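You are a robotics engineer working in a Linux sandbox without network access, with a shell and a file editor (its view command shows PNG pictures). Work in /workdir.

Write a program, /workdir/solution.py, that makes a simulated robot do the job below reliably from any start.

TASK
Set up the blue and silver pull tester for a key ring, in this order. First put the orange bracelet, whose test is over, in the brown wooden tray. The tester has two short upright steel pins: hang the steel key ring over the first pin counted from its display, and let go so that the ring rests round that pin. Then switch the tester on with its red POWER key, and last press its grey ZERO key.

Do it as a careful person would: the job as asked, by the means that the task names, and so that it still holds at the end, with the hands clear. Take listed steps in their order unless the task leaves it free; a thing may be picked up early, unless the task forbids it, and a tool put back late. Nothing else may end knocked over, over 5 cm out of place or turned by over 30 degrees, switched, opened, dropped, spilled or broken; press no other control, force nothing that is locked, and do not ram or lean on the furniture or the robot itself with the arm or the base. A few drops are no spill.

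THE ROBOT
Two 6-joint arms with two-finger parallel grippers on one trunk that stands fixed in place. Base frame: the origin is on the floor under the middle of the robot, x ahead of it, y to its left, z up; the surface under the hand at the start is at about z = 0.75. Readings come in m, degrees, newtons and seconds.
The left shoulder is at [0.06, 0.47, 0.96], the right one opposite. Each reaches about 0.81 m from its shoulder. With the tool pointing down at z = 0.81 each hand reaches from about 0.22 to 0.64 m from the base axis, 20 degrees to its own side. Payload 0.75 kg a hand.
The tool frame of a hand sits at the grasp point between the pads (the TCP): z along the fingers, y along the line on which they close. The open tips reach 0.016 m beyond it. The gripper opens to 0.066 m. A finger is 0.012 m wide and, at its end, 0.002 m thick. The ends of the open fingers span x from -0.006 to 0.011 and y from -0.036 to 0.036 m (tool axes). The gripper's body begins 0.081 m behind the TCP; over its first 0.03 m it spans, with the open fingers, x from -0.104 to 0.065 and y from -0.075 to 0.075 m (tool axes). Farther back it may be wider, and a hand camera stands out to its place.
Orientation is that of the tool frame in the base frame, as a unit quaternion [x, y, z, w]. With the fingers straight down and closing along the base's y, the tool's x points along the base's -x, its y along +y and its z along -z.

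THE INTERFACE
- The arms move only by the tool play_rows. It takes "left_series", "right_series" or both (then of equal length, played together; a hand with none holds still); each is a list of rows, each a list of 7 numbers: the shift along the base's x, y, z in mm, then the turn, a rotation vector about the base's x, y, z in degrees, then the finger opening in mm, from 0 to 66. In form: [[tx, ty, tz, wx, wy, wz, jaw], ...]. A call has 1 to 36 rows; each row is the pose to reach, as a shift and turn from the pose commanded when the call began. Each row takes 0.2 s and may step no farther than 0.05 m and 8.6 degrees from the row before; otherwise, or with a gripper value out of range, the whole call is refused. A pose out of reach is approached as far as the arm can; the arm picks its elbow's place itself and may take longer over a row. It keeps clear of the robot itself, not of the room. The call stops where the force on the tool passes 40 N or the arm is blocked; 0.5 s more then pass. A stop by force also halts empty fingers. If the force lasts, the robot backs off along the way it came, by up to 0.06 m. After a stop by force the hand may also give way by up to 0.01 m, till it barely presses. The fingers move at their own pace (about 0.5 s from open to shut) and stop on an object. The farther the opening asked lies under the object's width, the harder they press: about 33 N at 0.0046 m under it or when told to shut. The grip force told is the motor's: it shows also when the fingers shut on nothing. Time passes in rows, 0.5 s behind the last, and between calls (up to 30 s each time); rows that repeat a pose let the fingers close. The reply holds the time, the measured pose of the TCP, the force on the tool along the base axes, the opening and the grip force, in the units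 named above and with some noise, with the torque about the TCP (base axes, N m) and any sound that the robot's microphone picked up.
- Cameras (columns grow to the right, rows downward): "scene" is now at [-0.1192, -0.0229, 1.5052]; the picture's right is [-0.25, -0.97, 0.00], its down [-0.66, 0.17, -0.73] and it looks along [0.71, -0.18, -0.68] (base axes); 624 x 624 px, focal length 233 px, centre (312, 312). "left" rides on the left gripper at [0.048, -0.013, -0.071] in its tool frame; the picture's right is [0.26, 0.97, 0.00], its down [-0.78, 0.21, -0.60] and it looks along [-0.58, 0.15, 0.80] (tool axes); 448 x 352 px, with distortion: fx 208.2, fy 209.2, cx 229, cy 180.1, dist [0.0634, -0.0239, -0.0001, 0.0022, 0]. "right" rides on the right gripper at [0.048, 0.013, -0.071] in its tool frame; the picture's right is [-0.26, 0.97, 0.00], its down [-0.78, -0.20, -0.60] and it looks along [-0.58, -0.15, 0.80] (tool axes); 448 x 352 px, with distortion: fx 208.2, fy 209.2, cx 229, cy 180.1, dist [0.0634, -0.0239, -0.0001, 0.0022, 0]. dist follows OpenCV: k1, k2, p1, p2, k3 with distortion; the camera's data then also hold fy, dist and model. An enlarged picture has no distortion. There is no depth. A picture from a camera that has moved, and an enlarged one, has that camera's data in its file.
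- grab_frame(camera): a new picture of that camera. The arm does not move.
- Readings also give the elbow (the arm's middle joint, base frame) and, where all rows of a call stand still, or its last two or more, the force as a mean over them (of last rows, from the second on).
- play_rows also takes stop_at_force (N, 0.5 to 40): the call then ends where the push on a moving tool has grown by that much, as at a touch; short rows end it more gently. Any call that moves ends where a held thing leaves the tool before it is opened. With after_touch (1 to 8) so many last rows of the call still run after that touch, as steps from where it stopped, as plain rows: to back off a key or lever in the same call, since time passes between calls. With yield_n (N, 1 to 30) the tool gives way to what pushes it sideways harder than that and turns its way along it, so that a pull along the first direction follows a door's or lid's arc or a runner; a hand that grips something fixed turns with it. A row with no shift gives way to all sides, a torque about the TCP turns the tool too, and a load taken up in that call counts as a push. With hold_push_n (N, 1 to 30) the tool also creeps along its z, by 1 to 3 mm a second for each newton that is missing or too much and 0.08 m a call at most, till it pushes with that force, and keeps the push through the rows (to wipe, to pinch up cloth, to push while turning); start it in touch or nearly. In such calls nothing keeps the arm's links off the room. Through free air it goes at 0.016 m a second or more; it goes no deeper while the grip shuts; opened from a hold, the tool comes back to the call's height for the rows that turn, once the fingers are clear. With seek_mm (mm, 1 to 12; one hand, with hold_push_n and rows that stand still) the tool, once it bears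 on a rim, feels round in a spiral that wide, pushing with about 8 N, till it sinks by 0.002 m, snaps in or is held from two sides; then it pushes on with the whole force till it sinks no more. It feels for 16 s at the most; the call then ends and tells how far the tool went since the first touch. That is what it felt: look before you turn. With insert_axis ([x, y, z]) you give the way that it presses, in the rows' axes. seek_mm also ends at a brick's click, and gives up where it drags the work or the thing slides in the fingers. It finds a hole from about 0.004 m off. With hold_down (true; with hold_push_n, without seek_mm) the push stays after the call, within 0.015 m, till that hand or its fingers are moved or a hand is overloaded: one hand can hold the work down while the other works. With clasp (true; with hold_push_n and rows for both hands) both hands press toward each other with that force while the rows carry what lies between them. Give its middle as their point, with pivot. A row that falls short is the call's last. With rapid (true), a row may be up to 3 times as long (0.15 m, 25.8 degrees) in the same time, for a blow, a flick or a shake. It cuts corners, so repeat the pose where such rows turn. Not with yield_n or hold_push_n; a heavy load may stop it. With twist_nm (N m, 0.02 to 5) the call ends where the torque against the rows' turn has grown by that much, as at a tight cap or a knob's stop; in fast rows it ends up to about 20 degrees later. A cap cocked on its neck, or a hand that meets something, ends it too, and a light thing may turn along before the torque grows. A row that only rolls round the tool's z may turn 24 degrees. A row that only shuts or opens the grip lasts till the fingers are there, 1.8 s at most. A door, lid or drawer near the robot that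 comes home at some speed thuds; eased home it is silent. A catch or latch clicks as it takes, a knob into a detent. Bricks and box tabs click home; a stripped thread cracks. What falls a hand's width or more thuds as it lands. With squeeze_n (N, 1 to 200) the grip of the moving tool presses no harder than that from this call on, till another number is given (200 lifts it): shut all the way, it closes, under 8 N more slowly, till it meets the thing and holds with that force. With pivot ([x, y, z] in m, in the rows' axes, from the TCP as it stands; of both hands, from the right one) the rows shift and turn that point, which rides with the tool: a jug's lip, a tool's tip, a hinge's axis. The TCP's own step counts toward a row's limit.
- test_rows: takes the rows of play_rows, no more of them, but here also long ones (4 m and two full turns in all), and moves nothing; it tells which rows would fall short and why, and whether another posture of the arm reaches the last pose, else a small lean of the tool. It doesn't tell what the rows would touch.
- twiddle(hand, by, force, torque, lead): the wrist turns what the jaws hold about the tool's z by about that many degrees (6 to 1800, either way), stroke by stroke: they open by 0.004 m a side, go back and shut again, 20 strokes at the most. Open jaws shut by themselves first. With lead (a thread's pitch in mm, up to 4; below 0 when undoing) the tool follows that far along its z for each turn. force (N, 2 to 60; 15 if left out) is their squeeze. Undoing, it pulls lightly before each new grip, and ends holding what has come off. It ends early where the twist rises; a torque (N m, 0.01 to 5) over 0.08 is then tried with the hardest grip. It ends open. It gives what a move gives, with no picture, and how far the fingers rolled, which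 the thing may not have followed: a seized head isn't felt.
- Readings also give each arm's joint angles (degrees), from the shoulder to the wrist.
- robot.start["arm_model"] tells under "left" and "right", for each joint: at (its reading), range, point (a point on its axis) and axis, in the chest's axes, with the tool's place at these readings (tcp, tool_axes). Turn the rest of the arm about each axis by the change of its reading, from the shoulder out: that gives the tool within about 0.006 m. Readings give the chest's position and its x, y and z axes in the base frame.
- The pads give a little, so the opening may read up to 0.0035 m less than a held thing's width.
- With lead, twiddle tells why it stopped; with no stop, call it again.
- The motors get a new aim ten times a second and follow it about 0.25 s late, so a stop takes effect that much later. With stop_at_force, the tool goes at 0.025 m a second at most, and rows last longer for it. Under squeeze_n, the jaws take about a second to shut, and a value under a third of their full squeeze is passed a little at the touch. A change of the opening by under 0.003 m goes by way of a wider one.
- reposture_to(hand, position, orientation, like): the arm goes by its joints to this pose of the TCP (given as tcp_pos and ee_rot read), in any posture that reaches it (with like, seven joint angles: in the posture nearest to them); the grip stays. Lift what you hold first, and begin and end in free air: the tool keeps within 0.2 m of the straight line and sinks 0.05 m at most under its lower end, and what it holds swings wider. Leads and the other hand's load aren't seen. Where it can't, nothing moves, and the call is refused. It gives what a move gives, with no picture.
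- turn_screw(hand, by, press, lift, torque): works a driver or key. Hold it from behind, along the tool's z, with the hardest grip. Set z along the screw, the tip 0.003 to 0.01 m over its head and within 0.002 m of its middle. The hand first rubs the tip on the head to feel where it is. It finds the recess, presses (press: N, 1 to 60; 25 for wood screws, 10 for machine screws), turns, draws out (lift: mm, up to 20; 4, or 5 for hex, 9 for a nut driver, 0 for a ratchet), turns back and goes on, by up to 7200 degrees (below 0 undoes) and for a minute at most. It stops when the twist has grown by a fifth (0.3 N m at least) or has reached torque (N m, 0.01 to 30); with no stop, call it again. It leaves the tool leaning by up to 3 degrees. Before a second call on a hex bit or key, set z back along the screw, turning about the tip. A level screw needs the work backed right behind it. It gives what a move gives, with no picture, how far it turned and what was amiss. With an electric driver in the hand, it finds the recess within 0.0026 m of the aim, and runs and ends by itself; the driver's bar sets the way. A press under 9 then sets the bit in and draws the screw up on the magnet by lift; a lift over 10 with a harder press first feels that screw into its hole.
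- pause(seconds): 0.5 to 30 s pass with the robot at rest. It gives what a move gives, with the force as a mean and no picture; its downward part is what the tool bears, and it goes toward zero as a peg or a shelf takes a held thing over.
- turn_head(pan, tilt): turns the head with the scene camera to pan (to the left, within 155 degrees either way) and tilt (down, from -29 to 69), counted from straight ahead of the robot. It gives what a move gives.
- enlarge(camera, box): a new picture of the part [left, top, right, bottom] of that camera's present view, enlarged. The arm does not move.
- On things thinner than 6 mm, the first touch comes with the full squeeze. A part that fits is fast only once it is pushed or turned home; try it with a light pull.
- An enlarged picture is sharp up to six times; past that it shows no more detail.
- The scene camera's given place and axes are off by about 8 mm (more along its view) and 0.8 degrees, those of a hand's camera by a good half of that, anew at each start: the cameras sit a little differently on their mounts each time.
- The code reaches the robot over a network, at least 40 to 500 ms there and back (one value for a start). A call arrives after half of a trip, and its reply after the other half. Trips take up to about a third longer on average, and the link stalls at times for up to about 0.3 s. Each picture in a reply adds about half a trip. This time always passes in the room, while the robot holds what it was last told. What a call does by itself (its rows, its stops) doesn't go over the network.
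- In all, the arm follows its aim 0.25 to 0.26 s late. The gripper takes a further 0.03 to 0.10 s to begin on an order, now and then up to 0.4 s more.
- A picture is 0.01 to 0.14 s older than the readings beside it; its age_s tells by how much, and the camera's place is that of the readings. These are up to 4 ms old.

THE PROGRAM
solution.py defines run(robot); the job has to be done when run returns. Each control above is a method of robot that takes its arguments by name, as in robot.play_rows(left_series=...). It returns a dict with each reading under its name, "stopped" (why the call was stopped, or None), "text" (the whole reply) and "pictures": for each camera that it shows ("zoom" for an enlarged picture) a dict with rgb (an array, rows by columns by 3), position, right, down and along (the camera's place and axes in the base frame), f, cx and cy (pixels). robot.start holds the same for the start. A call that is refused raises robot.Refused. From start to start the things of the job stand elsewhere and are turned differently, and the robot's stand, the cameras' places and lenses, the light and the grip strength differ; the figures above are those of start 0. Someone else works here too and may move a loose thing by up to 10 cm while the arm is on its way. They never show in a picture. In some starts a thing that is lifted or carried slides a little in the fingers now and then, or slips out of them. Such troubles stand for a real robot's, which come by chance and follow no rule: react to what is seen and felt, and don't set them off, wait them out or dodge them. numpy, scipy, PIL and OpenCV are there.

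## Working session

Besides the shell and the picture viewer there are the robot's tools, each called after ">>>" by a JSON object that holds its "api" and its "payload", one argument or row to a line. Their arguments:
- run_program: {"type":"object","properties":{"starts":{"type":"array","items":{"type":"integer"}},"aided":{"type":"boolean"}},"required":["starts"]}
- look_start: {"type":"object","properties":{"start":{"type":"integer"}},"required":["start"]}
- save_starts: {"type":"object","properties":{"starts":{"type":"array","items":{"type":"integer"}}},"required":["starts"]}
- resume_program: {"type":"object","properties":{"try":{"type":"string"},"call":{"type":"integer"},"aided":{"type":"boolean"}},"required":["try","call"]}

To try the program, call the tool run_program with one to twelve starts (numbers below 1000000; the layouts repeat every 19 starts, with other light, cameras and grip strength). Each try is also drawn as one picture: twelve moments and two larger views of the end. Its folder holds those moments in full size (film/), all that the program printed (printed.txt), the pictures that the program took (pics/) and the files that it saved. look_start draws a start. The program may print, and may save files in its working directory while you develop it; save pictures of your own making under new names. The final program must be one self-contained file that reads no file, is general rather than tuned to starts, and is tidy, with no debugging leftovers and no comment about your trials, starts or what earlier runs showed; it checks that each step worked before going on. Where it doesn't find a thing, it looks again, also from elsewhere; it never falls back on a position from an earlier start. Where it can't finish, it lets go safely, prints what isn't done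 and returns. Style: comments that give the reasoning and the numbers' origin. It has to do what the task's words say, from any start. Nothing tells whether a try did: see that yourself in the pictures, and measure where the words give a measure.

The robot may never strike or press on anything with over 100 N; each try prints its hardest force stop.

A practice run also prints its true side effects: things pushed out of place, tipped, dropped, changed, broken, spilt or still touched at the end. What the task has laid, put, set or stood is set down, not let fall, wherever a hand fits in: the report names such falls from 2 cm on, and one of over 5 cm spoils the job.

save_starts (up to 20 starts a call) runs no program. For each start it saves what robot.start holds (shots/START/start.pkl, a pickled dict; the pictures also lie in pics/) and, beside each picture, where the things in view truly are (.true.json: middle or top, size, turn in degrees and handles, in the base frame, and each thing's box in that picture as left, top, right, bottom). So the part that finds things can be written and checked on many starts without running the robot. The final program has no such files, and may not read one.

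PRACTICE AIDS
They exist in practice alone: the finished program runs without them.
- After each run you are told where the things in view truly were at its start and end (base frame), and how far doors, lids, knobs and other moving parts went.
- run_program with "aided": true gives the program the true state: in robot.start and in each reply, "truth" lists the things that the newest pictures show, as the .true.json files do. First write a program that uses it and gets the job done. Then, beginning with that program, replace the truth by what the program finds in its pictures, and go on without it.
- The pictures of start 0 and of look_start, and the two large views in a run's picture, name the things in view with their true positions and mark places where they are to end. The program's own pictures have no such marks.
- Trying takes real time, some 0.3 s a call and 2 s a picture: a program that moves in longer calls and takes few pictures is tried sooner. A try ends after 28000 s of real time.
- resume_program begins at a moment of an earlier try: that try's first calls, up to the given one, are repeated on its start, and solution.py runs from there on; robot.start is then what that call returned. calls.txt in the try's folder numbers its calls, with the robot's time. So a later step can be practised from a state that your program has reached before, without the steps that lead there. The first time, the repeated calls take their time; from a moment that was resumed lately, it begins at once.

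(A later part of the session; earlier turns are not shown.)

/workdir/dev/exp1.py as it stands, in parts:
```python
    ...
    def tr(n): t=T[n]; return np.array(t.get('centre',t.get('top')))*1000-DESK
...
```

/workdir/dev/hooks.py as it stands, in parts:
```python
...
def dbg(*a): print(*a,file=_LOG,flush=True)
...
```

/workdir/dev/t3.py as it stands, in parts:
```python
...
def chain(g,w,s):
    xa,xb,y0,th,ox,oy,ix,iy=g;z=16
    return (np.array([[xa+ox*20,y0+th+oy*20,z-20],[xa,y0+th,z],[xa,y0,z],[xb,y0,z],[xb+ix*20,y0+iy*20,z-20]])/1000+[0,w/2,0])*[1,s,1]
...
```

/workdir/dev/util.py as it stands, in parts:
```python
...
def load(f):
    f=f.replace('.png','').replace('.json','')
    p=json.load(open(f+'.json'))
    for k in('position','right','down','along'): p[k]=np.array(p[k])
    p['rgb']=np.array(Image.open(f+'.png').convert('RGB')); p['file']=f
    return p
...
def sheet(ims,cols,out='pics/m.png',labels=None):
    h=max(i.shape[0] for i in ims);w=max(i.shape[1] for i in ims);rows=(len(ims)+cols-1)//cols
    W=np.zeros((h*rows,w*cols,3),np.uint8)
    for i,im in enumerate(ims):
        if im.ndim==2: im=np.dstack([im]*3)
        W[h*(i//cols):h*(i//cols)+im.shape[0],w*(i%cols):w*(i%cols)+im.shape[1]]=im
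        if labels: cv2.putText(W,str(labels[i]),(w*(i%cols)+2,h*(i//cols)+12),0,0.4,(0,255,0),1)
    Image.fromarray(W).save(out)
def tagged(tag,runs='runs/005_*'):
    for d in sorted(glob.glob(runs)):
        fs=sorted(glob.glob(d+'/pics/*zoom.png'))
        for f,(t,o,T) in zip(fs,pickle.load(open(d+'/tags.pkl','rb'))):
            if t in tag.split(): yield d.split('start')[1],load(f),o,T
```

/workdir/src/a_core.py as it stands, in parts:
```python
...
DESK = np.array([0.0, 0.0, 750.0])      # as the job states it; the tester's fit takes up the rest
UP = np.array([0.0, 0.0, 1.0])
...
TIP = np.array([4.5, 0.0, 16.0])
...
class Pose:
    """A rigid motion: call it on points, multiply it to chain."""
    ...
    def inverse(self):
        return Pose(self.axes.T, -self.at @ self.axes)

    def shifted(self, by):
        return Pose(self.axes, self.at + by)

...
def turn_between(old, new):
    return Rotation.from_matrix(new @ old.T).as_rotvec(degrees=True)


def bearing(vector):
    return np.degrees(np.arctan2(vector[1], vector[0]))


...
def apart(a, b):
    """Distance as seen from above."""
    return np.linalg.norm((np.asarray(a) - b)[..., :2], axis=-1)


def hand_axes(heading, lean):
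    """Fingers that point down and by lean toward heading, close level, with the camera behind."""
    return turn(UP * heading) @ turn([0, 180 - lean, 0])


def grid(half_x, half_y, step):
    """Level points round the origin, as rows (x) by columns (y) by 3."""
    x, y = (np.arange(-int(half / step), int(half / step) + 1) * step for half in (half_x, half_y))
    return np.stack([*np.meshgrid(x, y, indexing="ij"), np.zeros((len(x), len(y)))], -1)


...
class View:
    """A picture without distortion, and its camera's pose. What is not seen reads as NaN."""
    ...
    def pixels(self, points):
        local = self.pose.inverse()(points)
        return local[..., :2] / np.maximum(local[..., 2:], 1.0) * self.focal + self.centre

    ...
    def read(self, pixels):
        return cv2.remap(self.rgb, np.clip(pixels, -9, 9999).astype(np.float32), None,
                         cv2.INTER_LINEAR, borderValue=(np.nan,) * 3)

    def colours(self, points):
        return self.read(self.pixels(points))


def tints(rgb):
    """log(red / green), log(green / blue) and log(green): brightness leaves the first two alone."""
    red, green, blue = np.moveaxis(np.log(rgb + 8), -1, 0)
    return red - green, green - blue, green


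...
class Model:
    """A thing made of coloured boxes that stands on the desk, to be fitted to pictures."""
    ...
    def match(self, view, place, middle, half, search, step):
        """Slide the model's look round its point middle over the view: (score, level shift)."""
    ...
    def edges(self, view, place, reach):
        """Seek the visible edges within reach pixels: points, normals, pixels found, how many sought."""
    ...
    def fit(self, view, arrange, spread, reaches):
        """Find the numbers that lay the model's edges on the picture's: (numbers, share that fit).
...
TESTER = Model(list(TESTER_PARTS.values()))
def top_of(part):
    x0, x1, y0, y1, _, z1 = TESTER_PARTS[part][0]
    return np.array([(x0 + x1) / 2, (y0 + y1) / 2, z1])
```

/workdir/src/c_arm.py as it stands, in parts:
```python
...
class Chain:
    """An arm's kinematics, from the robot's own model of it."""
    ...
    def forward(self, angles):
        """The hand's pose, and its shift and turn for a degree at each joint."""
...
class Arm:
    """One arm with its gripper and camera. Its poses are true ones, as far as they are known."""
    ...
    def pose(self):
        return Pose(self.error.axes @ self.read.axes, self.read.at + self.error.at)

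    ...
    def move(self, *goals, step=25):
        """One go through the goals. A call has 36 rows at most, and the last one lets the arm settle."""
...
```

View /workdir/pics/m.png

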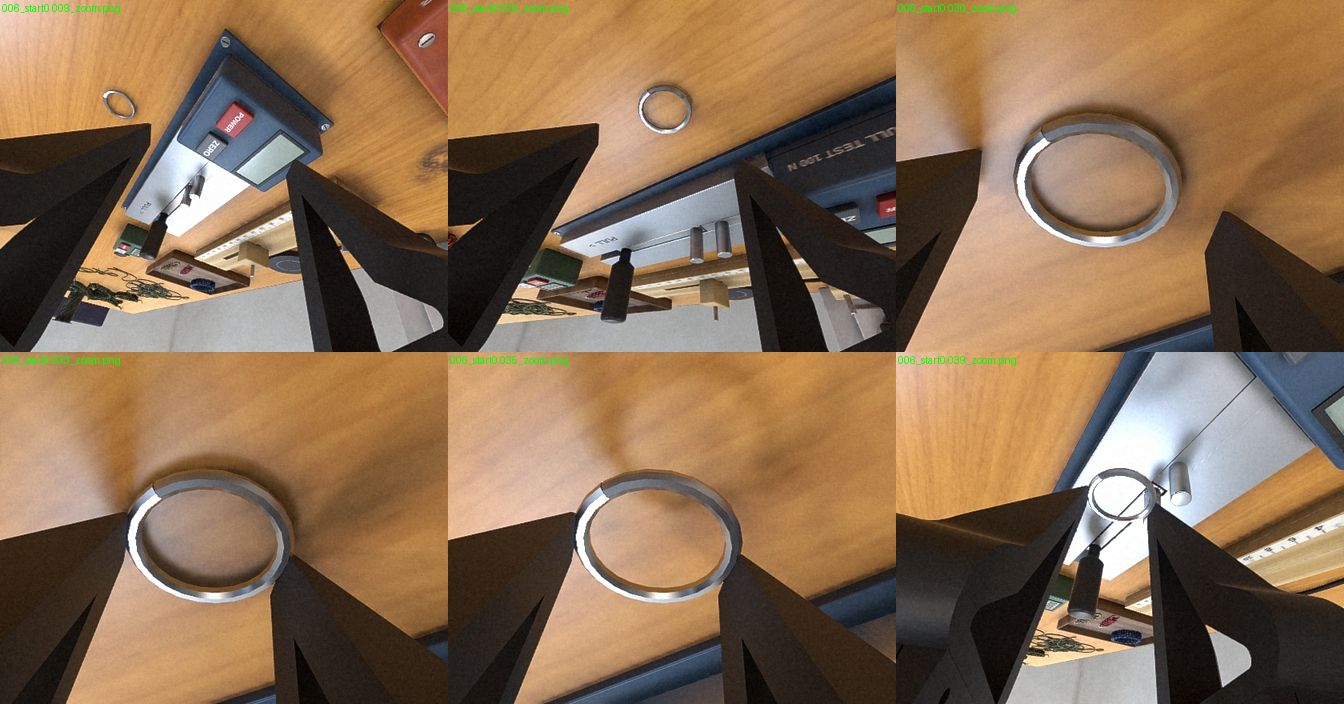

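```bash
cd /workdir && ls runs/003_start0 runs/004_start0 runs/005_start1 && cat > dev/t7.py <<'E'
import pickle,glob,json,sys
exec(open('src/a_core.py').read());exec(open('src/c_arm.py').read())
np.set_printoptions(suppress=True,precision=2,linewidth=200)
for d in sorted(glob.glob('runs/*/rec.pkl')):
    L=pickle.load(open(d,'rb'))
    st=L[0][2]
    for side in('left','right'):
        c=Chain(st,side);T=[]
        for n,k,o in L[1:]:
            if side+'_series' in k and n=='play_rows':
                q=np.array(o[side+'_joint angles'])[c.real]
                p,J=c.forward(q)
                F=np.array(o[side+'_force']);M=np.array(o[side+'_wrist_torque'])+np.cross(-p.axes@TIP/1000,F)
                T.append(np.r_[np.degrees(J[:3]).T@F/1000+J[3:].T@M,q[2],np.linalg.norm(F)])
        if len(T)>5:
            T=np.array(T);print(d,side,len(T),T.min(0),T.max(0))
            if '006' in d: print(T[-8:])
for s in range(19):
    t=json.load(open(glob.glob(f'shots/{s}/pics/*scene.true.json')[0]))
    t=t if isinstance(t,list) else t['things']
    D={x['name']:x for x in t}
    if s==0: print(list(D))
    print(s,[ (D[n].get('centre') or D[n].get('top'))[:2]+[D[n].get('yaw')] for n in D if n in('tester pins','large key ring') or 'orange' in n or 'tray' in n])
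E
python3 dev/t7.py
```

```text
runs/003_start0:
calls.txt
film
film.png
log.pkl
pics
printed.txt
solution.py

runs/004_start0:
calls.txt
film
film.png
log.pkl
pics
printed.txt
solution.py

runs/005_start1:
calls.txt
film
film.png
pics
printed.txt
solution.py
tags.pkl
runs/006_start0/rec.pkl left 20 [-0.95 -3.97 -6.44 -0.3  -5.51 -0.06 36.4   1.92] [ 0.81  4.87  7.76  0.34  6.51  0.09 83.8  35.82]
[[ 0.57 -1.45  3.67  0.34  2.89  0.05 78.6  19.44]
 [ 0.47  3.86  0.95  0.08 -0.66 -0.06 78.    9.68]
 [-0.03  4.87  3.35  0.08  0.64 -0.02 75.7   9.08]
 [ 0.81  2.81  7.29 -0.01  5.31 -0.02 53.6  29.75]
 [ 0.67  4.22  7.76  0.16  6.51  0.09 36.8  35.82]
 [ 0.11  0.96  0.37  0.03 -0.14 -0.01 36.4   1.92]
 [-0.74 -3.14 -6.44 -0.05 -5.51  0.02 37.6  30.76]
 [ 0.51 -1.09 -1.44  0.1  -1.02  0.   39.2   5.27]]
['orange bracelet', 'wooden tray', 'large key ring', 'tester pins', 'tester power key', 'tester zero key', 'tester slide', 'counter clear key', 'counter add key', 'tally counter', 'fuser plunger', 'jig slider', 'blue zip pull', 'black buckle', 'bracelet jig', 'cord end fuser']
0 [[0.328, -0.331, -5.0], [0.665, -0.38, -90.0], [0.367, 0.013, 179.0], [0.475, -0.02, -90.0]]
1 [[0.239, -0.16, 168.0], [0.715, -0.28, -90.0], [0.256, 0.122, -133.0], [0.525, 0.08, -90.0]]
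2 [[0.262, -0.217, 136.0], [0.715, -0.28, -90.0], [0.525, 0.08, -90.0]]
3 [[0.32, -0.182, -26.0], [0.715, -0.28, -90.0], [0.234, 0.084, -8.0], [0.525, 0.08, -90.0]]
4 [[0.354, -0.247, 109.0], [0.665, -0.28, -90.0], [0.242, 0.044, -35.0], [0.475, 0.08, -90.0]]
5 [[0.253, -0.06, 58.0], [0.715, -0.28, -90.0], [0.359, 0.139, 175.0], [0.525, 0.08, -90.0]]
6 [[0.246, -0.1, 127.0], [0.665, -0.33, -90.0], [0.475, 0.03, -90.0]]
7 [[0.339, -0.03, -120.0], [0.665, -0.28, -90.0], [0.277, 0.223, -4.0], [0.475, 0.08, -90.0]]
8 [[0.274, -0.168, -44.0], [0.665, -0.23, -90.0], [0.335, 0.251, 4.0], [0.475, 0.13, -90.0]]
9 [[0.359, -0.11, -165.0], [0.715, -0.33, -90.0], [0.296, 0.054, -144.0], [0.525, 0.03, -90.0]]
10 [[0.347, -0.258, -136.0], [0.665, -0.28, -90.0], [0.318, 0.188, 122.0], [0.475, 0.08, -90.0]]
11 [[0.23, -0.248, -47.0], [0.665, -0.33, -90.0], [0.273, 0.074, -25.0], [0.475, 0.03, -90.0]]
12 [[0.315, -0.125, -22.0], [0.665, -0.33, -90.0], [0.322, 0.13, 88.0], [0.475, 0.03, -90.0]]
13 [[0.251, -0.023, -110.0], [0.715, -0.28, -90.0], [0.363, 0.205, -60.0], [0.525, 0.08, -90.0]]
14 [[0.246, -0.132, -100.0], [0.715, -0.28, -90.0], [0.376, 0.163, 8.0], [0.525, 0.08, -90.0]]
15 [[0.315, -0.075, -49.0], [0.665, -0.33, -90.0], [0.331, 0.041, 42.0], [0.475, 0.03, -90.0]]
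16 [[0.262, -0.222, 80.0], [0.665, -0.28, -90.0], [0.318, 0.004, 147.0], [0.475, 0.08, -90.0]]
17 [[0.352, -0.083, -144.0], [0.715, -0.28, -90.0], [0.222, 0.029, -35.0], [0.525, 0.08, -90.0]]
18 [[0.265, -0.087, -6.0], [0.715, -0.28, -90.0], [0.384, 0.132, 117.0], [0.525, 0.08, -90.0]]
```

```bash
cd /workdir && cat > dev/exp2.py <<'E'


def run(robot):
    L,R=Arm(robot,'left'),Arm(robot,'right')
    R.move(Pose(hand_axes(0,0),[300,-560,300]))
    # friction sweep, right arm, high above the desk
    for lead,step in ((1,25),(1,3),(0,25)):
        global TRAIL
        keep=TRAIL.copy(); TRAIL=TRAIL*lead
        A=hand_axes(15,30); d=np.array([np.cos(np.radians(15)),np.sin(np.radians(15)),0])
        for r in list(range(480,601,15))+list(range(585,479,-15)):
            w=R.chain.shoulder+d*np.sqrt(r*r-90**2)+UP*90
            try: R.move(Pose(A,w+A[:,2]*216),step=step if r!=480 else 25); s=''
            except Trouble as e: s='STOP'
            o=robot.log[-1][2]; dbg('F',lead,step,r,R.angles[2].round(),'%.0f'%(np.array(o['right_force'])@d),o['right_force'][2],s)
        TRAIL=keep
    R.move(Pose(hand_axes(0,0),[300,-560,300]))
    L.move(Pose(hand_axes(-90,0),[330,100,150]))
    L.jaw=46.
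    import re
    for y in (30,130,250):
      for x in (200,222,245,270):
        out=[]
        for az in (0,-45,-90,-135,-180,-215):
            cell=[]
            for le in (-25,0,15,25,35):
                g=hand_axes(az,le)
                rows=[[*(np.array([300,y,150])-L.read.at),*turn_between(L.read.axes,g),46],[*(np.array([x,y,0])-L.read.at),*turn_between(L.read.axes,g),46]]
                o=robot.test_rows(left_series=[[float(v) for v in r] for r in rows])
                t=o.get('left hand would fall short')
                if not t: cell.append('  .'); last=o
                else:
                    m=re.findall(r'short by ([\d.]+) m',t); cell.append(('b' if 'body' in t else 'x')+'%02d'%min(99,float(m[-1])*1000))
                    if 'body' not in t: other=t
            out.append(' '.join(cell))
        dbg('S',y,x,' | '.join(out))
    dbg({k:v for k,v in last.items() if k!='truth'})
    try: dbg(other)
    except: pass
E
cat src/a_core.py src/c_arm.py dev/exp2.py dev/hooks.py > solution.py
```

```text
(no output)
```

>>> {"api": "run_program", "payload": {
  "starts": [0],
  "aided": true
}}

```text
start 0: the program ran to its end; ended at 170 s after 414 calls; force stops 0; side effects: none; picture: runs/007_start0/film.png
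truly, at the start (base frame, m): orange bracelet middle [0.328, -0.331, 0.759], turned -5.0 degrees; wooden tray top [0.665, -0.38, 0.754], turned -90.0 degrees; large key ring middle [0.367, 0.013, 0.752], turned 179.0 degrees; tester pins top [0.475, -0.02, 0.768], turned -90.0 degrees; tester power key middle [0.451, 0.102, 0.798], slid to -0.0 (shut 0.0, open 0.002); tester zero key middle [0.451, 0.07, 0.798], slid to -0.0 (shut 0.0, open 0.002); tester slide middle [0.475, -0.103, 0.789], slid to -0.0 (shut 0.0, open 0.045); counter clear key middle [0.456, -0.264, 0.787], slid to -0.0 (shut 0.0, open 0.002); counter add key middle [0.456, -0.296, 0.787], slid to -0.0 (shut 0.0, open 0.002); tally counter middle [0.47, -0.28, 0.767], turned -90.0 degrees; fuser plunger middle [0.55, 0.23, 0.886], slid to -0.0 (shut 0.0, open 0.022); jig slider middle [0.635, -0.1, 0.783], slid to 0.0 (shut 0.0, open 0.08); blue zip pull middle [0.435, 0.288, 0.754], turned -85.0 degrees; black buckle middle [0.478, -0.416, 0.754], turned -20.0 degrees; bracelet jig middle [0.635, -0.08, 0.784], turned -90.0 degrees; cord end fuser middle [0.55, 0.3, 0.813], turned -90.0 degrees
truly, at the end (base frame, m): orange bracelet middle [0.328, -0.331, 0.759], turned -5.0 degrees; wooden tray top [0.665, -0.38, 0.754], turned -90.0 degrees; large key ring middle [0.367, 0.013, 0.752], turned 179.0 degrees; tester pins top [0.475, -0.02, 0.768], turned -90.0 degrees; tester power key middle [0.451, 0.102, 0.798], slid to -0.0 (shut 0.0, open 0.002); tester zero key middle [0.451, 0.07, 0.798], slid to -0.0 (shut 0.0, open 0.002); fuser plunger middle [0.55, 0.23, 0.886], slid to -0.0 (shut 0.0, open 0.022); blue zip pull middle [0.435, 0.288, 0.754], turned -85.0 degrees; tester slide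 middle [0.475, -0.103, 0.789], slid to -0.0 (shut 0.0, open 0.045); cord end fuser middle [0.55, 0.3, 0.813], turned -90.0 degrees; fuser power key middle [0.52, 0.375, 0.792], slid to -0.0 (shut 0.0, open 0.002); bracelet jig middle [0.635, -0.08, 0.784], turned -90.0 degrees; jig slider middle [0.635, -0.1, 0.783], slid to 0.0 (shut 0.0, open 0.08); black buckle tongue middle [0.472, -0.432, 0.754], turned -20.0 degrees; black buckle middle [0.478, -0.416, 0.754], turned -20.0 degrees; length of olive paracord middle [0.428, -0.743, 0.752]
truly, parts that move: tester power key slides from 0 (shut) to 2 (open) mm: -0 at the start, -0 to -0 on the way, -0 at the end; tester zero key slides from 0 (shut) to 2 (open) mm: -0 at the start, -0 to -0 on the way, -0 at the end; tester slide slides from 0 (shut) to 45 (open) mm: -0 at the start, -0 to -0 on the way, -0 at the end; counter clear key slides from 0 (shut) to 2 (open) mm: -0 at the start, -0 to -0 on the way, -0 at the end; counter add key slides from 0 (shut) to 2 (open) mm: -0 at the start, -0 to -0 on the way, -0 at the end; fuser plunger slides from 0 (shut) to 22 (open) mm: -0 at the start, -0 to -0 on the way, -0 at the end; jig slider slides from 0 (shut) to 80 (open) mm: 0 at the start, 0 to 0 on the way, 0 at the end; fuser power key slides from 0 (shut) to 2 (open) mm: -0 at the start, -0 to -0 on the way, -0 at the end
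```

```bash
cd /workdir && d=$(ls -d runs/* | tail -1); grep -E "^F" $d/log.txt | awk '{printf "%s/%s r%s q%s F%s %s%s; ", $2,$3,$4,$5,$6,$7,$8; if(NR%17==0) print ""}'; grep -vE "^F|move|STOPPED" $d/log.txt
```

```text
1/25 r480 q83.0 F-19 2.0; 1/25 r495 q79.0 F-19 1.2; 1/25 r510 q74.0 F-22 0.5; 1/25 r525 q69.0 F-24 0.0; 1/25 r540 q63.0 F-26 -1.7; 1/25 r555 q56.0 F-28 -0.1; 1/25 r570 q48.0 F-31 -1.2; 1/25 r585 q36.0 F-36 -1.6; 1/25 r600 q18.0 F-34 4.1; 1/25 r585 q37.0 F38 -2.3; 1/25 r570 q48.0 F35 -1.3; 1/25 r555 q57.0 F31 -1.2; 1/25 r540 q63.0 F28 -1.8; 1/25 r525 q70.0 F26 -2.2; 1/25 r510 q76.0 F23 -1.4; 1/25 r495 q80.0 F23 -1.9; 1/25 r480 q85.0 F21 -2.7; 
1/3 r480 q85.0 F6 1.5; 1/3 r495 q81.0 F-20 -0.5; 1/3 r510 q75.0 F-22 -0.6; 1/3 r525 q69.0 F-23 -1.0; 1/3 r540 q63.0 F-26 -1.0; 1/3 r555 q56.0 F-27 -2.1; 1/3 r570 q48.0 F-32 -1.0; 1/3 r585 q37.0 F-37 -1.5; 1/3 r600 q17.0 F-29 5.2; 1/3 r585 q38.0 F39 -2.1; 1/3 r570 q46.0 F35 -0.6; 1/3 r555 q57.0 F32 -1.1; 1/3 r540 q64.0 F29 -1.9; 1/3 r525 q70.0 F26 -1.9; 1/3 r510 q75.0 F25 -1.9; 1/3 r495 q81.0 F23 -1.9; 1/3 r480 q85.0 F21 -3.1; 
0/25 r480 q86.0 F-5 -4.3; 0/25 r495 q81.0 F-21 -0.8; 0/25 r510 q75.0 F-22 -0.5; 0/25 r525 q69.0 F-25 -1.2; 0/25 r540 q63.0 F-26 -1.3; 0/25 r555 q56.0 F-29 -2.0; 0/25 r570 q48.0 F-32 -2.2; 0/25 r585 q37.0 F-35 -2.9; 0/25 r600 q22.0 F-29 -0.6; 0/25 r585 q37.0 F39 -1.6; 0/25 r570 q48.0 F35 -2.0; 0/25 r555 q57.0 F31 -1.9; 0/25 r540 q63.0 F28 -1.6; 0/25 r525 q69.0 F26 -2.7; 0/25 r510 q75.0 F25 -2.9; 0/25 r495 q80.0 F23 -2.0; 0/25 r480 q85.0 F21 -2.3; 
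S 30 200   . b08 b29 b41 b53 | b34 b49 b56 b62 b66 | b58 b54 b55 b58 b61 | b62 b49 b41 b35 b27 | b39 b06   .   .   . | b58 b42 b31 b21 x11
S 30 222   .   . b18 b33 b50 |   . b29 b40 b48 b55 | b30 b28 b30 b32 b32 | b46 b26 b11   .   . | b30   .   .   .   . | b42 b19   .   . x11
S 30 245   .   . b15 b31 b47 |   .   . b05 b21 b39 | b12   . b05 b10 b15 | b30   .   .   .   . | b29   .   .   .   . | b29   .   .   . x11
S 30 270   .   .   .   . b33 |   .   .   .   . b10 |   .   .   .   .   . | b27   .   .   .   . | b28   .   .   .   . | b28   .   .   . x11
S 130 200   . b08 b29 b41 b53 | b34 b48 b56 b62 b66 | b58 b52 b55 b58 b61 | b62 b49 b41 b35 b27 | b39 b06   .   .   . | b58 b42 b31 b21 b11
S 130 222   .   . b18 b33 b50 |   . b29 b40 b47 b55 | b30 b28 b30 b31 b32 | b46 b26 b11   .   . | b30   .   .   .   . | b44 b19   .   .   .
S 130 245   .   . b15 b31 b47 |   .   . b05 b21 b39 | b12   . b05 b10 b15 | b30   .   .   .   . | b29   .   .   .   . | b29   .   .   .   .
S 130 270   .   .   .   . b34 |   .   .   .   . b10 |   .   .   .   .   . | b27   .   .   .   . | b28   .   .   .   . | b28   .   .   .   .
S 250 200   . b08 b29 b41 b53 | b34 b49 b56 b61 x99 | b58 b54 b56 b58 b61 | b62 b49 b41 b35 b27 | b39 b06   .   .   . | b58 b42 b31 b21 b11
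S 250 222   .   . b18 b33 b50 |   . b29 b40 x49 x99 | b30 b28 b30 b31 b32 | b46 b26 b11   .   . | b30   .   .   .   . | b42 b19   .   .   .
S 250 245   .   . b15 b31 b47 |   .   . b05 x44 b39 | b12   . b04 b10 b15 | b30   .   .   .   . | b29   .   .   .   . | b29   .   .   .   .
S 250 270   .   .   .   . b34 |   .   .   .   . b10 |   .   .   .   .   . | b27   .   .   .   . | b28   .   .   .   . | b28   .   .   .   .
{'stopped': None, 'text': 'every row is in reach', 'every row is in reach': '', 'pictures': {}}
row 2 (row 2: the arm can't take that pose from this posture; short by 0.044 m and 0.0 degrees; no clear posture reaches the last pose from here; it does with the tool turned by [-10.0, 10.0, -6.0] degrees about the base axes)
cpu 1.547574498
```

```bash
cd /workdir && cat > dev/t8.py <<'E'
import sys; sys.path.insert(0,'dev')
from util import *
exec(open('src/a_core.py').read())
ims=[]
for s,p,o,T in tagged('tray'):
    v=View(p); D={t['name']:t for t in T} if isinstance(T,list) else T
    c=np.array(D['wooden tray']['top'])*1000-DESK
    ims.append(np.nan_to_num(v.colours(grid(145,145,.7)+c))[::-1,::-1].astype(np.uint8))
sheet(ims,3)
E
python3 dev/t8.py
```

```text
(no output)
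```

View /workdir/pics/m.png

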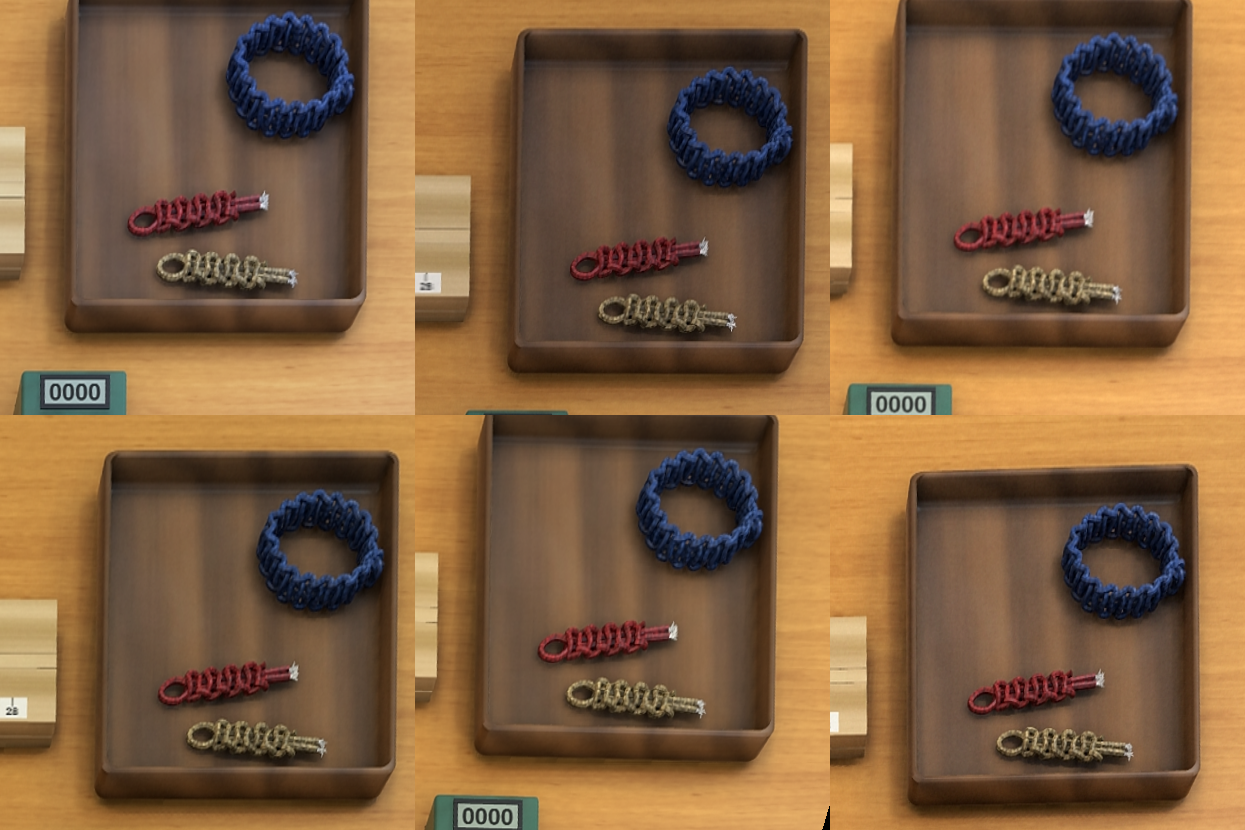

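```bash
cd /workdir && sed -n '/^def run/,$p' runs/005_start1/solution.py | head -70; cat > dev/t8.py <<'E'
import sys; sys.path.insert(0,'dev')
from util import *
ims=[p['rgb'] for s,p,o,T in tagged('over tile','runs/005_start2')]
print(len(ims),[p['f'] for s,p,o,T in tagged('over tile','runs/005_start2')])
sheet(ims[:2],2)
E
python3 dev/t8.py
```

```text
def run(robot):
    r=Rb(robot); tags=[]
    def tag(t): tags.append((t,r.o,dict(r.T)))
    pin=np.array(r.T['tester pins']['top'])+[0,0.015,0]
    r.move('right',[0.30,-0.6,1.08],tool(0,0),say=False)
    r.move('left',[0.30,0.55,1.08],tool(0,0),say=False)
    r.call('turn_head',pan=0,tilt=52)
    sc=r.call('grab_frame',camera='scene')['pictures']['scene']; k=sc['f']/233
    ring=np.array(r.T['large key ring']['centre']) if 'large key ring' in r.T else None
    br=np.array(r.T['orange bracelet']['centre'])
    r.zoom('scene',[0.42,0,0.75],150*k,sc);tag('over')
    r.zoom('scene',[0.32,0.13,0.75],75*k,sc);tag('tile')
    r.zoom('scene',pin+[0,-0.02,0],45*k,sc);tag('tester')
    r.zoom('scene',r.T['wooden tray']['top'],40*k,sc);tag('tray')
    r.zoom('scene',br,35*k,sc);tag('brac')
    ring=np.array(r.T['large key ring']['centre'])
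    r.move('right',br+[0,0,0.16],tool(45,-15),say=False)
    for j in (66,30):
        r.move('right',jaw=j,hold=2,say=False)
        r.call('enlarge',camera='right',box=[112,60,336,236]);tag('fr')
    br=np.array(r.T['orange bracelet']['centre'])
    R=tool(110,35)
    for h in (0.10,0.045):
        r.move('right',br+[0,0,h]-R[:,1]*0.033,R,jaw=50,say=False)
        r.call('enlarge',camera='right',box=[0,0,448,352]);tag('hb')
    r.zoom('scene',br,45*k,sc);tag('sb')
    r.move('right',br+[0,0,0.15],say=False)
    r.move('right',[0.30,-0.6,1.08],tool(0,0),say=False)
    r.move('left',ring+[0,0,0.16],tool(-45,-10),say=False)
    for j in (66,30):
        r.move('left',jaw=j,hold=2,say=False)
        r.call('enlarge',camera='left',box=[112,60,336,236]);tag('fl')
    for h in (0.08,0.05,0.03):
        ring=np.array(r.T['large key ring']['centre'])
        r.move('left',ring+[0,0,h],tool(-30,8),jaw=66,say=False)
        r.call('enlarge',camera='left',box=[0,0,448,352]);tag('hr')
        r.call('enlarge',camera='left',box=[112,0,336,176]);tag('hrz')
    r.move('left',ring+[0,0,0.15],say=False)
    for d,a,t in (([-0.02,0.08,0.12],-20,-5),([0.02,0.13,0.11],-90,5),([0,0,0.065],-45,15)):
        r.move('left',pin+d,tool(a,t),hold=2,say=False)
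        r.call('enlarge',camera='left',box=[0,0,448,352]);tag('ht')
    pickle.dump(tags,open('tags.pkl','wb'))
    for l in r.log:
        if l[3]['stopped']: print(l[0],l[3]['stopped'])
2 [484.4, 968.8]
```

View /workdir/pics/m.png

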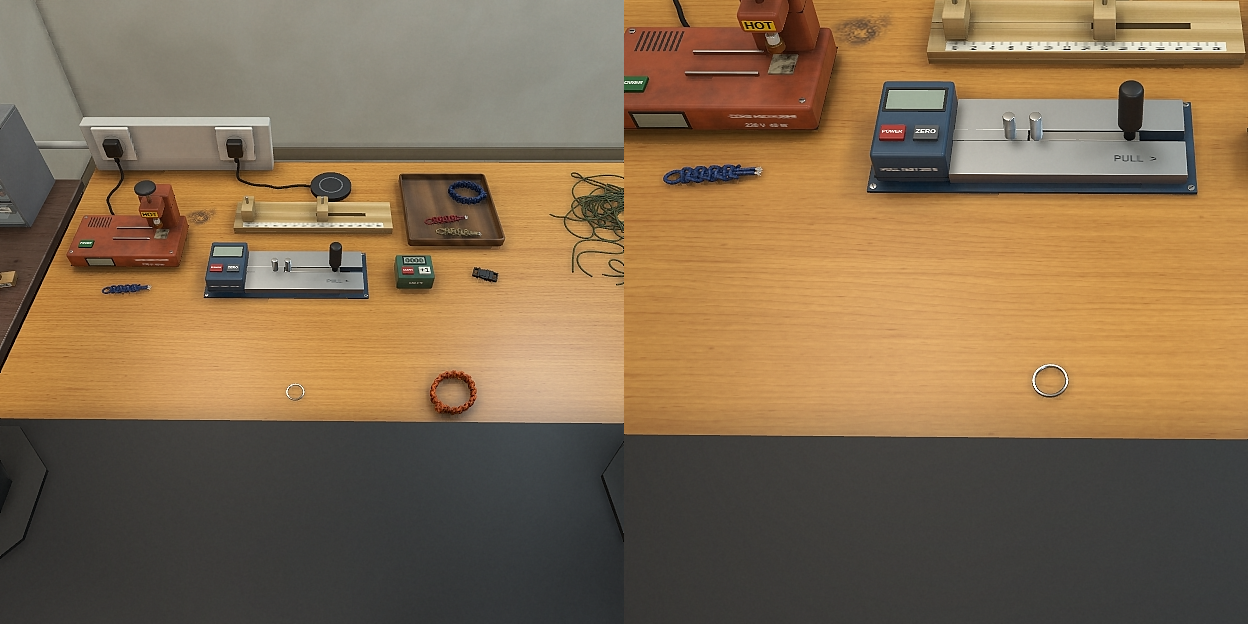

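```bash
cd /workdir && cat > src/b_see.py <<'E'

BROWN = (105, 75, 55)
TRAY = Model([(box, BROWN) for box in (
    (-110, 110, -100, 100, 0, 4), (-110, -106, -100, 100, 0, 20), (106, 110, -100, 100, 0, 20),
    (-110, 110, -100, -96, 0, 20), (-110, 110, 96, 100, 0, 20))])
TRAY_FLOOR = np.array([106.0, 96.0, 4.0])       # half length, half width, height


class Loop:
    """A ring-shaped thing, known by a band of its shade with none of it gap mm to either side."""

    def __init__(self, name, radius, gap, heights, shade):
        self.name, self.radius, self.gap, self.heights, self.shade = name, radius, gap, heights, shade

    def find(self, view, near, search):
        """The best place for it within search mm of a point on its support: (score 0..1, centre)."""
        step = max(self.gap / 12, min(search / 150, self.gap / 4))
        pad = int((self.radius + self.gap) / step) + 1
        points = grid(search + pad * step, search + pad * step, step) + near
        # Seen at a slant, only the thing's footprint has its shade at all of its heights.
        shade = np.min([self.shade(*tints(view.colours(points + UP * z))) for z in self.heights], 0)
        seen = np.isfinite(shade)
        total, weight = (cv2.GaussianBlur(np.float32(image), (0, 0), 0.2 * self.gap / step)
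                         for image in (np.where(seen, shade, 0), seen))
        shade, size = np.where(seen, total / (weight + 1e-6), np.nan), len(points) - 2 * pad
        scores = np.zeros((size, size), np.float32)
        for angle in np.radians(np.arange(0, 360, 15)):
            radii = self.radius + self.gap * np.array([-1, 0, 1])
            corners = np.int32(np.round(np.outer(radii, [np.cos(angle), np.sin(angle)]) / step)) + pad
            inside, band, outside = (shade[i:i + size, j:j + size] for i, j in corners)
            # A hidden stretch counts a little, so that a half-hidden loop is still found.
            scores += np.nan_to_num(np.tanh(2 * (band - np.maximum(inside, outside))), nan=0.2) / 24
        best = np.unravel_index(scores.argmax(), scores.shape)
        return scores[best], points[best[0] + pad, best[1] + pad]


# log(red / green) is 0.85 on the bracelet and 0.3 on the desk; log(red / blue) is 0.85 on the desk
# and next to nothing on steel.
BRACELET = Loop("bracelet", 33, 17, (5, 15),
                lambda red, yellow, light: np.clip((red - 0.47) / 0.2, 0, 1) * np.clip(yellow / 0.3, 0, 1))
RING = Loop("ring", 14.7, 6, (3.3,), lambda red, yellow, light: -(red + yellow) / 0.45)


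class Head:
    """The head with its camera."""

    def __init__(self, robot):
        self.robot = robot
        self.mount = Pose(np.eye(3), np.zeros(3))       # from the camera's given pose to its true one
        self.whole = None

    def turn(self, pan, tilt):
        self.robot.turn_head(pan=pan, tilt=tilt)
        self.whole = View(self.robot.grab_frame(camera="scene")["pictures"]["scene"])

    def look(self, point, half):
        """An enlarged picture of what lies within about half mm of a point."""
        size = self.whole.rgb.shape[0]
        depth = self.whole.pose.inverse()(point)[2]
        reach = np.clip(half * self.whole.focal / depth, size / 14, size / 2)
        middle = np.clip(self.whole.pixels(point), reach, size - reach)
        box = [int(number) for number in (*(middle - reach), *(middle + reach))]
        view = View(self.robot.enlarge(camera="scene", box=box)["pictures"]["zoom"])
        view.pose = view.pose * self.mount
        return view
E
cat > dev/t9.py <<'E'
import sys,time; sys.path.insert(0,'dev')
from util import *
exec(open('src/a_core.py').read());exec(open('src/b_see.py').read())
np.set_printoptions(suppress=True,precision=1,linewidth=200)
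def seek(model,view,around,middle,half,turns):
    res=[]
    for yaw in turns:
        A=turn(UP*yaw); place=Pose(A,around-A@middle*[1,1,0])
        s,sh=model.match(view,place,middle,half,420,half/24)
        res.append((s,place.shifted(sh)))
    res.sort(key=lambda r:-r[0])
    second=[r for r in res if apart(r[1](middle),res[0][1](middle))>60]
    return res[0][0],res[0][1],(second[0][0] if second else 0)
for d in sorted(glob.glob('runs/005_*')):
    P={t:next(tagged(t,d)) for t in('over','tile','tester','tray','brac')}
    T=P['brac'][3]; tr=lambda n: np.array(T[n].get('centre',T[n].get('top')))*1000-DESK
    t0=time.time()
    v=View(P['over'][1])
    s,place,s2=seek(TESTER,v,np.array([500,0,0]),np.array([0,80,30]),85,range(-60,61,10))
    z=View(P['tester'][1]);given=z.pose
    def arr(n): return given*Pose(turn(n[3:6]),n[:3]),place*Pose(turn(UP*n[8]),[n[6],n[7],0])
    n,sh=TESTER.fit(z,arr,np.array([8,8,12,.8,.8,.8,25,25,6]),(12,8,6,4,3,2,2))
    cam,te=arr(n);mount=given.inverse()*cam
    truth=Pose(np.eye(3),tr('tester pins')+[0,13,-18]);W=truth*te.inverse()
    print(d,'tester %.2f %.2f share %.2f'%(s,s2,sh),te.at-truth.at,'%.1f'%bearing(te.axes[:,0]),n,'%.1fs'%(time.time()-t0))
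    V={k:View(p[1]) for k,p in P.items()}
    for w in V.values(): w.pose=w.pose*mount
    s,place,s2=seek(TRAY,V['over'],np.array([550,-100,0]),np.array([0,0,10]),150,range(-90,90,10))
    z=V['tray'];given=z.pose
    arr=lambda n:(given,place*Pose(turn(UP*n[2]),[n[0],n[1],0]))
    n,sh=TRAY.fit(z,arr,np.array([15,15,6]),(16,10,6,4))
    print('   tray %.2f %.2f share %.2f'%(s,s2,sh),n,W(arr(n)[1].at)-tr('wooden tray'),'%.1f'%bearing(arr(n)[1].axes[:,0]))
    for L,name,ks in((BRACELET,'orange bracelet',('over','brac','tester','tray')),(RING,'large key ring',('over','tile','tray'))):
        for k in ks:
            t0=time.time()
            s,c=L.find(V[k],np.array([450,0,0]),450); s2,c=L.find(V[k],c,15)
            print('     ',name,k,'%.2f %.2f'%(s,s2),(W(c)-tr(name))[:2],'%.2fs'%(time.time()-t0),end='')
            u=V[k].pixels(c).astype(int);r=int(V[k].focal*L.radius*1.4/850);keep=V[k].rgb.copy();V[k].rgb[max(0,u[1]-r):u[1]+r,max(0,u[0]-r):u[0]+r]=np.nan
            s,c=L.find(V[k],np.array([450,0,0]),450);print('  next %.2f'%s,c);V[k].rgb=keep
E
python3 dev/t9.py
```

```text
runs/005_start1 tester 0.83 0.50 share 0.86 [4.1 2.7 0. ] -0.0 [ -0.1  -2.3  -0.3  -0.9   0.   -0.  -16.9  -1.4  -0. ] 0.5s
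   tray 0.66 0.00 share 0.59 [ 3.4  2.6 -0.1] [ 3.3 -1.1 -4. ] -0.1
      orange bracelet over 0.43 0.47 [ 1.5 -0.3] 0.03s  next 0.25 [705. 375.   0.]
      orange bracelet brac 0.56 0.59 [ 1.5 -0.3] 0.02s  next 0.20 [   0. -450.    0.]
      orange bracelet tester 0.20 0.20 [-256.8 -307.3] 0.02s  next 0.20 [   0. -450.    0.]
      orange bracelet tray 0.20 0.20 [-256.8 -307.3] 0.02s  next 0.20 [   0. -450.    0.]
      large key ring over 0.73 0.75 [-0.1  0.1] 0.08s  next 0.27 [678. 384.   0.]
      large key ring tile 0.90 0.89 [-0.6  0.1] 0.05s  next 0.28 [ 540. -165.    0.]
      large key ring tray 0.27 0.26 [ 197.5 -200.7] 0.05s  next 0.24 [505.5 -70.5   0. ]
runs/005_start13 tester 0.84 0.49 share 0.89 [  1.6 -16.2   0. ] -0.8 [  0.8  -3.3 -11.5  -0.1  -0.3   0.3   5.4   8.   -0.8] 0.4s
   tray 0.66 0.00 share 0.59 [ 2.2  0.1 -0.8] [ 3.3 -1.1 -4. ] -0.8
      orange bracelet over 0.77 0.78 [-0.6  0.8] 0.02s  next 0.27 [756. 363.   0.]
      orange bracelet brac 0.82 0.84 [-0.6  1. ] 0.02s  next 0.20 [   0. -450.    0.]
      orange bracelet tester 0.20 0.20 [-259.2 -432.4] 0.02s  next 0.20 [   0. -450.    0.]
      orange bracelet tray 0.20 0.20 [-259.2 -432.4] 0.02s  next 0.20 [   0. -450.    0.]
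      large key ring over 0.74 0.78 [-0.7 -0. ] 0.05s  next 0.32 [579. 309.   0.]
      large key ring tile 0.92 0.94 [-0.7 -0. ] 0.06s  next 0.28 [598.5 157.5   0. ]
      large key ring tray 0.27 0.29 [ 276.1 -557.7] 0.06s  next 0.37 [ 634.5 -393.     0. ]
runs/005_start17 tester 0.83 0.51 share 0.87 [4.8 2.8 0. ] -0.3 [ -0.1  -2.9  -3.6  -0.6   0.1  -0.1 -12.7  -1.3  -0.3] 0.4s
   tray 0.69 0.00 share 0.46 [ 2.1  2.2 -0.3] [ 3.1 -0.8 -4. ] -0.3
      orange bracelet over 0.78 0.81 [-0.4  1.3] 0.02s  next 0.30 [759. 384.   0.]
      orange bracelet brac 0.83 0.85 [-0.4  1.3] 0.02s  next 0.20 [   0. -450.    0.]
      orange bracelet tester 0.54 0.56 [4.  2.7] 0.02s  next 0.20 [   0. -450.    0.]
      orange bracelet tray 0.20 0.20 [-367.9 -386.9] 0.02s  next 0.20 [   0. -450.    0.]
      large key ring over 0.53 0.55 [-1.9 -0.4] 0.05s  next 0.27 [679.5 382.5   0. ]
      large key ring tile 0.57 0.58 [-1.4 -0.4] 0.05s  next 0.31 [678. 381.   0.]
      large key ring tray 0.26 0.25 [ 234.6 -108.1] 0.05s  next 0.24 [ 642.  -373.5    0. ]
runs/005_start2 tester 0.82 0.48 share 0.90 [ -8.6 -13.7   0. ] -0.7 [ 0.4  1.5  3.5  0.2 -0.3  0.3  2.2  3.5 -0.7] 0.4s
   tray 0.64 0.00 share 0.58 [-1.2  2.4 -0.8] [ 3.4 -1.6 -4. ] -0.8
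      orange bracelet over 0.64 0.68 [-0.5  0.9] 0.02s  next 0.26 [693. 354.   0.]
      orange bracelet brac 0.78 0.81 [-0.5  0.7] 0.02s  next 0.20 [   0. -450.    0.]
      orange bracelet tester 0.20 0.20 [-260.6 -240.2] 0.02s  next 0.20 [   0. -450.    0.]
      orange bracelet tray 0.20 0.20 [-260.6 -240.2] 0.02s  next 0.20 [   0. -450.    0.]
      large key ring over 0.85 0.86 [-0.3 -0.1] 0.05s  next 0.27 [474. -84.   0.]
      large key ring tile 0.87 0.93 [-0.3  0.4] 0.05s  next 0.28 [588.  160.5   0. ]
      large key ring tray 0.25 0.27 [ 374.3 -397.9] 0.05s  next 0.35 [ 625.5 -391.5    0. ]
runs/005_start6 tester 0.85 0.49 share 0.87 [13.8 -0.8  0. ] -0.6 [ -0.9   1.    7.1  -0.3   0.6  -0.6 -11.2  -8.9  -0.6] 0.4s
   tray 0.65 0.00 share 0.50 [ 3.3  4.1 -0.5] [ 3.1 -0.7 -4. ] -0.5
      orange bracelet over 0.63 0.67 [-0.4 -0.4] 0.02s  next 0.33 [573. 438.   0.]
      orange bracelet brac 0.70 0.76 [ 1.  -0.4] 0.02s  next 0.20 [   0. -450.    0.]
      orange bracelet tester 0.30 0.28 [ 4.1 -4.8] 0.02s  next 0.20 [   0. -450.    0.]
      orange bracelet tray 0.20 0.20 [-269.  -368.2] 0.02s  next 0.20 [   0. -450.    0.]
      large key ring over 0.47 0.48 [-2.1 -0.6] 0.05s  next 0.25 [ 447.  -121.5    0. ]
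      large key ring tile 0.53 0.54 [-1.6 -0.1] 0.06s  next 0.28 [558. 120.   0.]
      large key ring tray 0.30 0.28 [ 362.8 -501.1] 0.06s  next 0.26 [ 597.  -403.5    0. ]
runs/005_start8 tester 0.76 0.47 share 0.91 [-1.2 -0.6  0. ] 0.1 [  1.7  -1.3 -11.    0.7  -0.8   0.8  19.8  17.    0.1] 0.4s
   tray 0.62 0.00 share 0.45 [-9.5 -1.5 -0.1] [-5.4 -2.6 -4. ] -0.1
      orange bracelet over 0.69 0.72 [-2.  1.] 0.02s  next 0.20 [693. 444.   0.]
      orange bracelet brac 0.80 0.82 [-1.9  1. ] 0.02s  next 0.20 [   0. -450.    0.]
      orange bracelet tester 0.20 0.20 [-288.3 -294.5] 0.02s  next 0.20 [   0. -450.    0.]
      orange bracelet tray 0.20 0.20 [-288.3 -294.5] 0.02s  next 0.20 [   0. -450.    0.]
      large key ring over 0.80 0.82 [-0.5 -0.1] 0.05s  next 0.26 [433.5 -21.    0. ]
      large key ring tile 0.93 0.93 [-1.  -0.1] 0.05s  next 0.33 [ 483. -150.    0.]
      large key ring tray 0.33 0.34 [ 167.9 -273. ] 0.05s  next 0.28 [462. -21.   0.]
```

```bash
cd /workdir && cat > dev/t10.py <<'E'
import sys,time; sys.path.insert(0,'dev')
from util import *
exec(open('src/a_core.py').read());exec(open('src/b_see.py').read())
np.set_printoptions(suppress=True,precision=2,linewidth=200)
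ims=[]
for d in sorted(glob.glob('runs/005_*')):
    P={t:next(tagged(t,d)) for t in('over','tile','tester','tray','brac')}
    T=P['brac'][3]; tr=lambda n: np.array(T[n].get('centre',T[n].get('top')))*1000-DESK
    truth=Pose(np.eye(3),tr('tester pins')+[0,13,-18])
    z=View(P['tester'][1]);given=z.pose
    place=truth.shifted(TESTER.match(z,truth,top_of('console'),58,40,1.5)[1])
    def arr(n): return given*Pose(turn(n[3:6]),n[:3]),place*Pose(turn(UP*n[8]),[n[6],n[7],0])
    n,sh=TESTER.fit(z,arr,np.array([8,8,12,.8,.8,.8,25,25,6]),(12,8,6,4,3,2,2))
    cam,te=arr(n);mount=given.inverse()*cam;W=truth*te.inverse()
    z=View(P['tray'][1]);z.pose=W*z.pose*mount
    c=tr('wooden tray')*[1,1,0]
    pts,nm,fd,ns=TRAY.edges(z,Pose(np.eye(3),c),22)
    loc=pts-c
    r=least_squares(lambda s:((z.pixels(loc*s+c)-fd)*nm).sum(1),[1,1,1],loss='cauchy')
    print(d,r.x*[110,100,20],(np.abs(r.fun)<1.5).mean())
    for s,p,o,T in tagged('brac hb',d):
        red,ye,li=tints(cv2.GaussianBlur(np.float32(p['rgb']),(0,0),1)); warm=(red+ye>0.4)&(li>4)
        d0,d1=np.median(red[warm]),np.median(ye[warm]);m=ndimage.binary_opening(red>d0+0.2,iterations=2)&(ye>.2)
        print('     desk %.2f %.2f'%(d0,d1),'brac',np.percentile(red[m],[10,50,90])-d0,np.percentile(ye[m],[10,50,90])-d1)
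        if len(ims)<9 and p['rgb'].shape[0]==352: ims.append(p['rgb'])
sheet(ims[:6],3)
E
python3 dev/t10.py
```

```text
runs/005_start1 [106.59  98.35  24.95] 0.7632850241545893
     desk 0.25 0.41 brac [0.28 0.43 0.59] [-0.01  0.17  0.44]
     desk 0.31 0.57 brac [0.27 0.4  0.52] [-0.14  0.06  0.3 ]
     desk 0.32 0.55 brac [0.29 0.42 0.57] [-0.1   0.14  0.33]
runs/005_start13 [106.61  98.55  24.57] 0.7746478873239436
     desk 0.32 0.53 brac [0.3  0.42 0.55] [-0.02  0.15  0.38]
     desk 0.31 0.61 brac [0.27 0.39 0.52] [-0.14  0.05  0.23]
     desk 0.30 0.60 brac [0.28 0.41 0.56] [-0.14  0.06  0.27]
runs/005_start17 [106.77  98.49  23.79] 0.7699115044247787
     desk 0.33 0.55 brac [0.29 0.42 0.54] [-0.04  0.15  0.44]
     desk 0.35 0.63 brac [0.26 0.36 0.51] [-0.22  0.03  0.26]
     desk 0.35 0.61 brac [0.28 0.41 0.55] [-0.11  0.09  0.32]
runs/005_start2 [106.55  98.52  25.02] 0.6244444444444445
     desk 0.28 0.47 brac [0.32 0.46 0.61] [0.04 0.28 0.54]
     desk 0.33 0.64 brac [0.27 0.39 0.51] [-0.08  0.09  0.35]
     desk 0.32 0.62 brac [0.29 0.41 0.58] [-0.09  0.1   0.34]
runs/005_start6 [106.75  98.21  24.14] 0.8193069306930693
     desk 0.32 0.59 brac [0.3  0.42 0.56] [-0.05  0.15  0.42]
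     desk 0.35 0.69 brac [0.25 0.34 0.48] [-0.31 -0.06  0.24]
     desk 0.34 0.68 brac [0.29 0.41 0.57] [-0.12  0.09  0.3 ]
runs/005_start8 [115.56  97.03  18.17] 0.6788461538461539
     desk 0.31 0.47 brac [0.29 0.45 0.61] [0.02 0.27 0.53]
     desk 0.37 0.64 brac [0.26 0.39 0.53] [-0.07  0.08  0.32]
     desk 0.36 0.62 brac [0.28 0.4  0.55] [-0.1   0.1   0.29]
```

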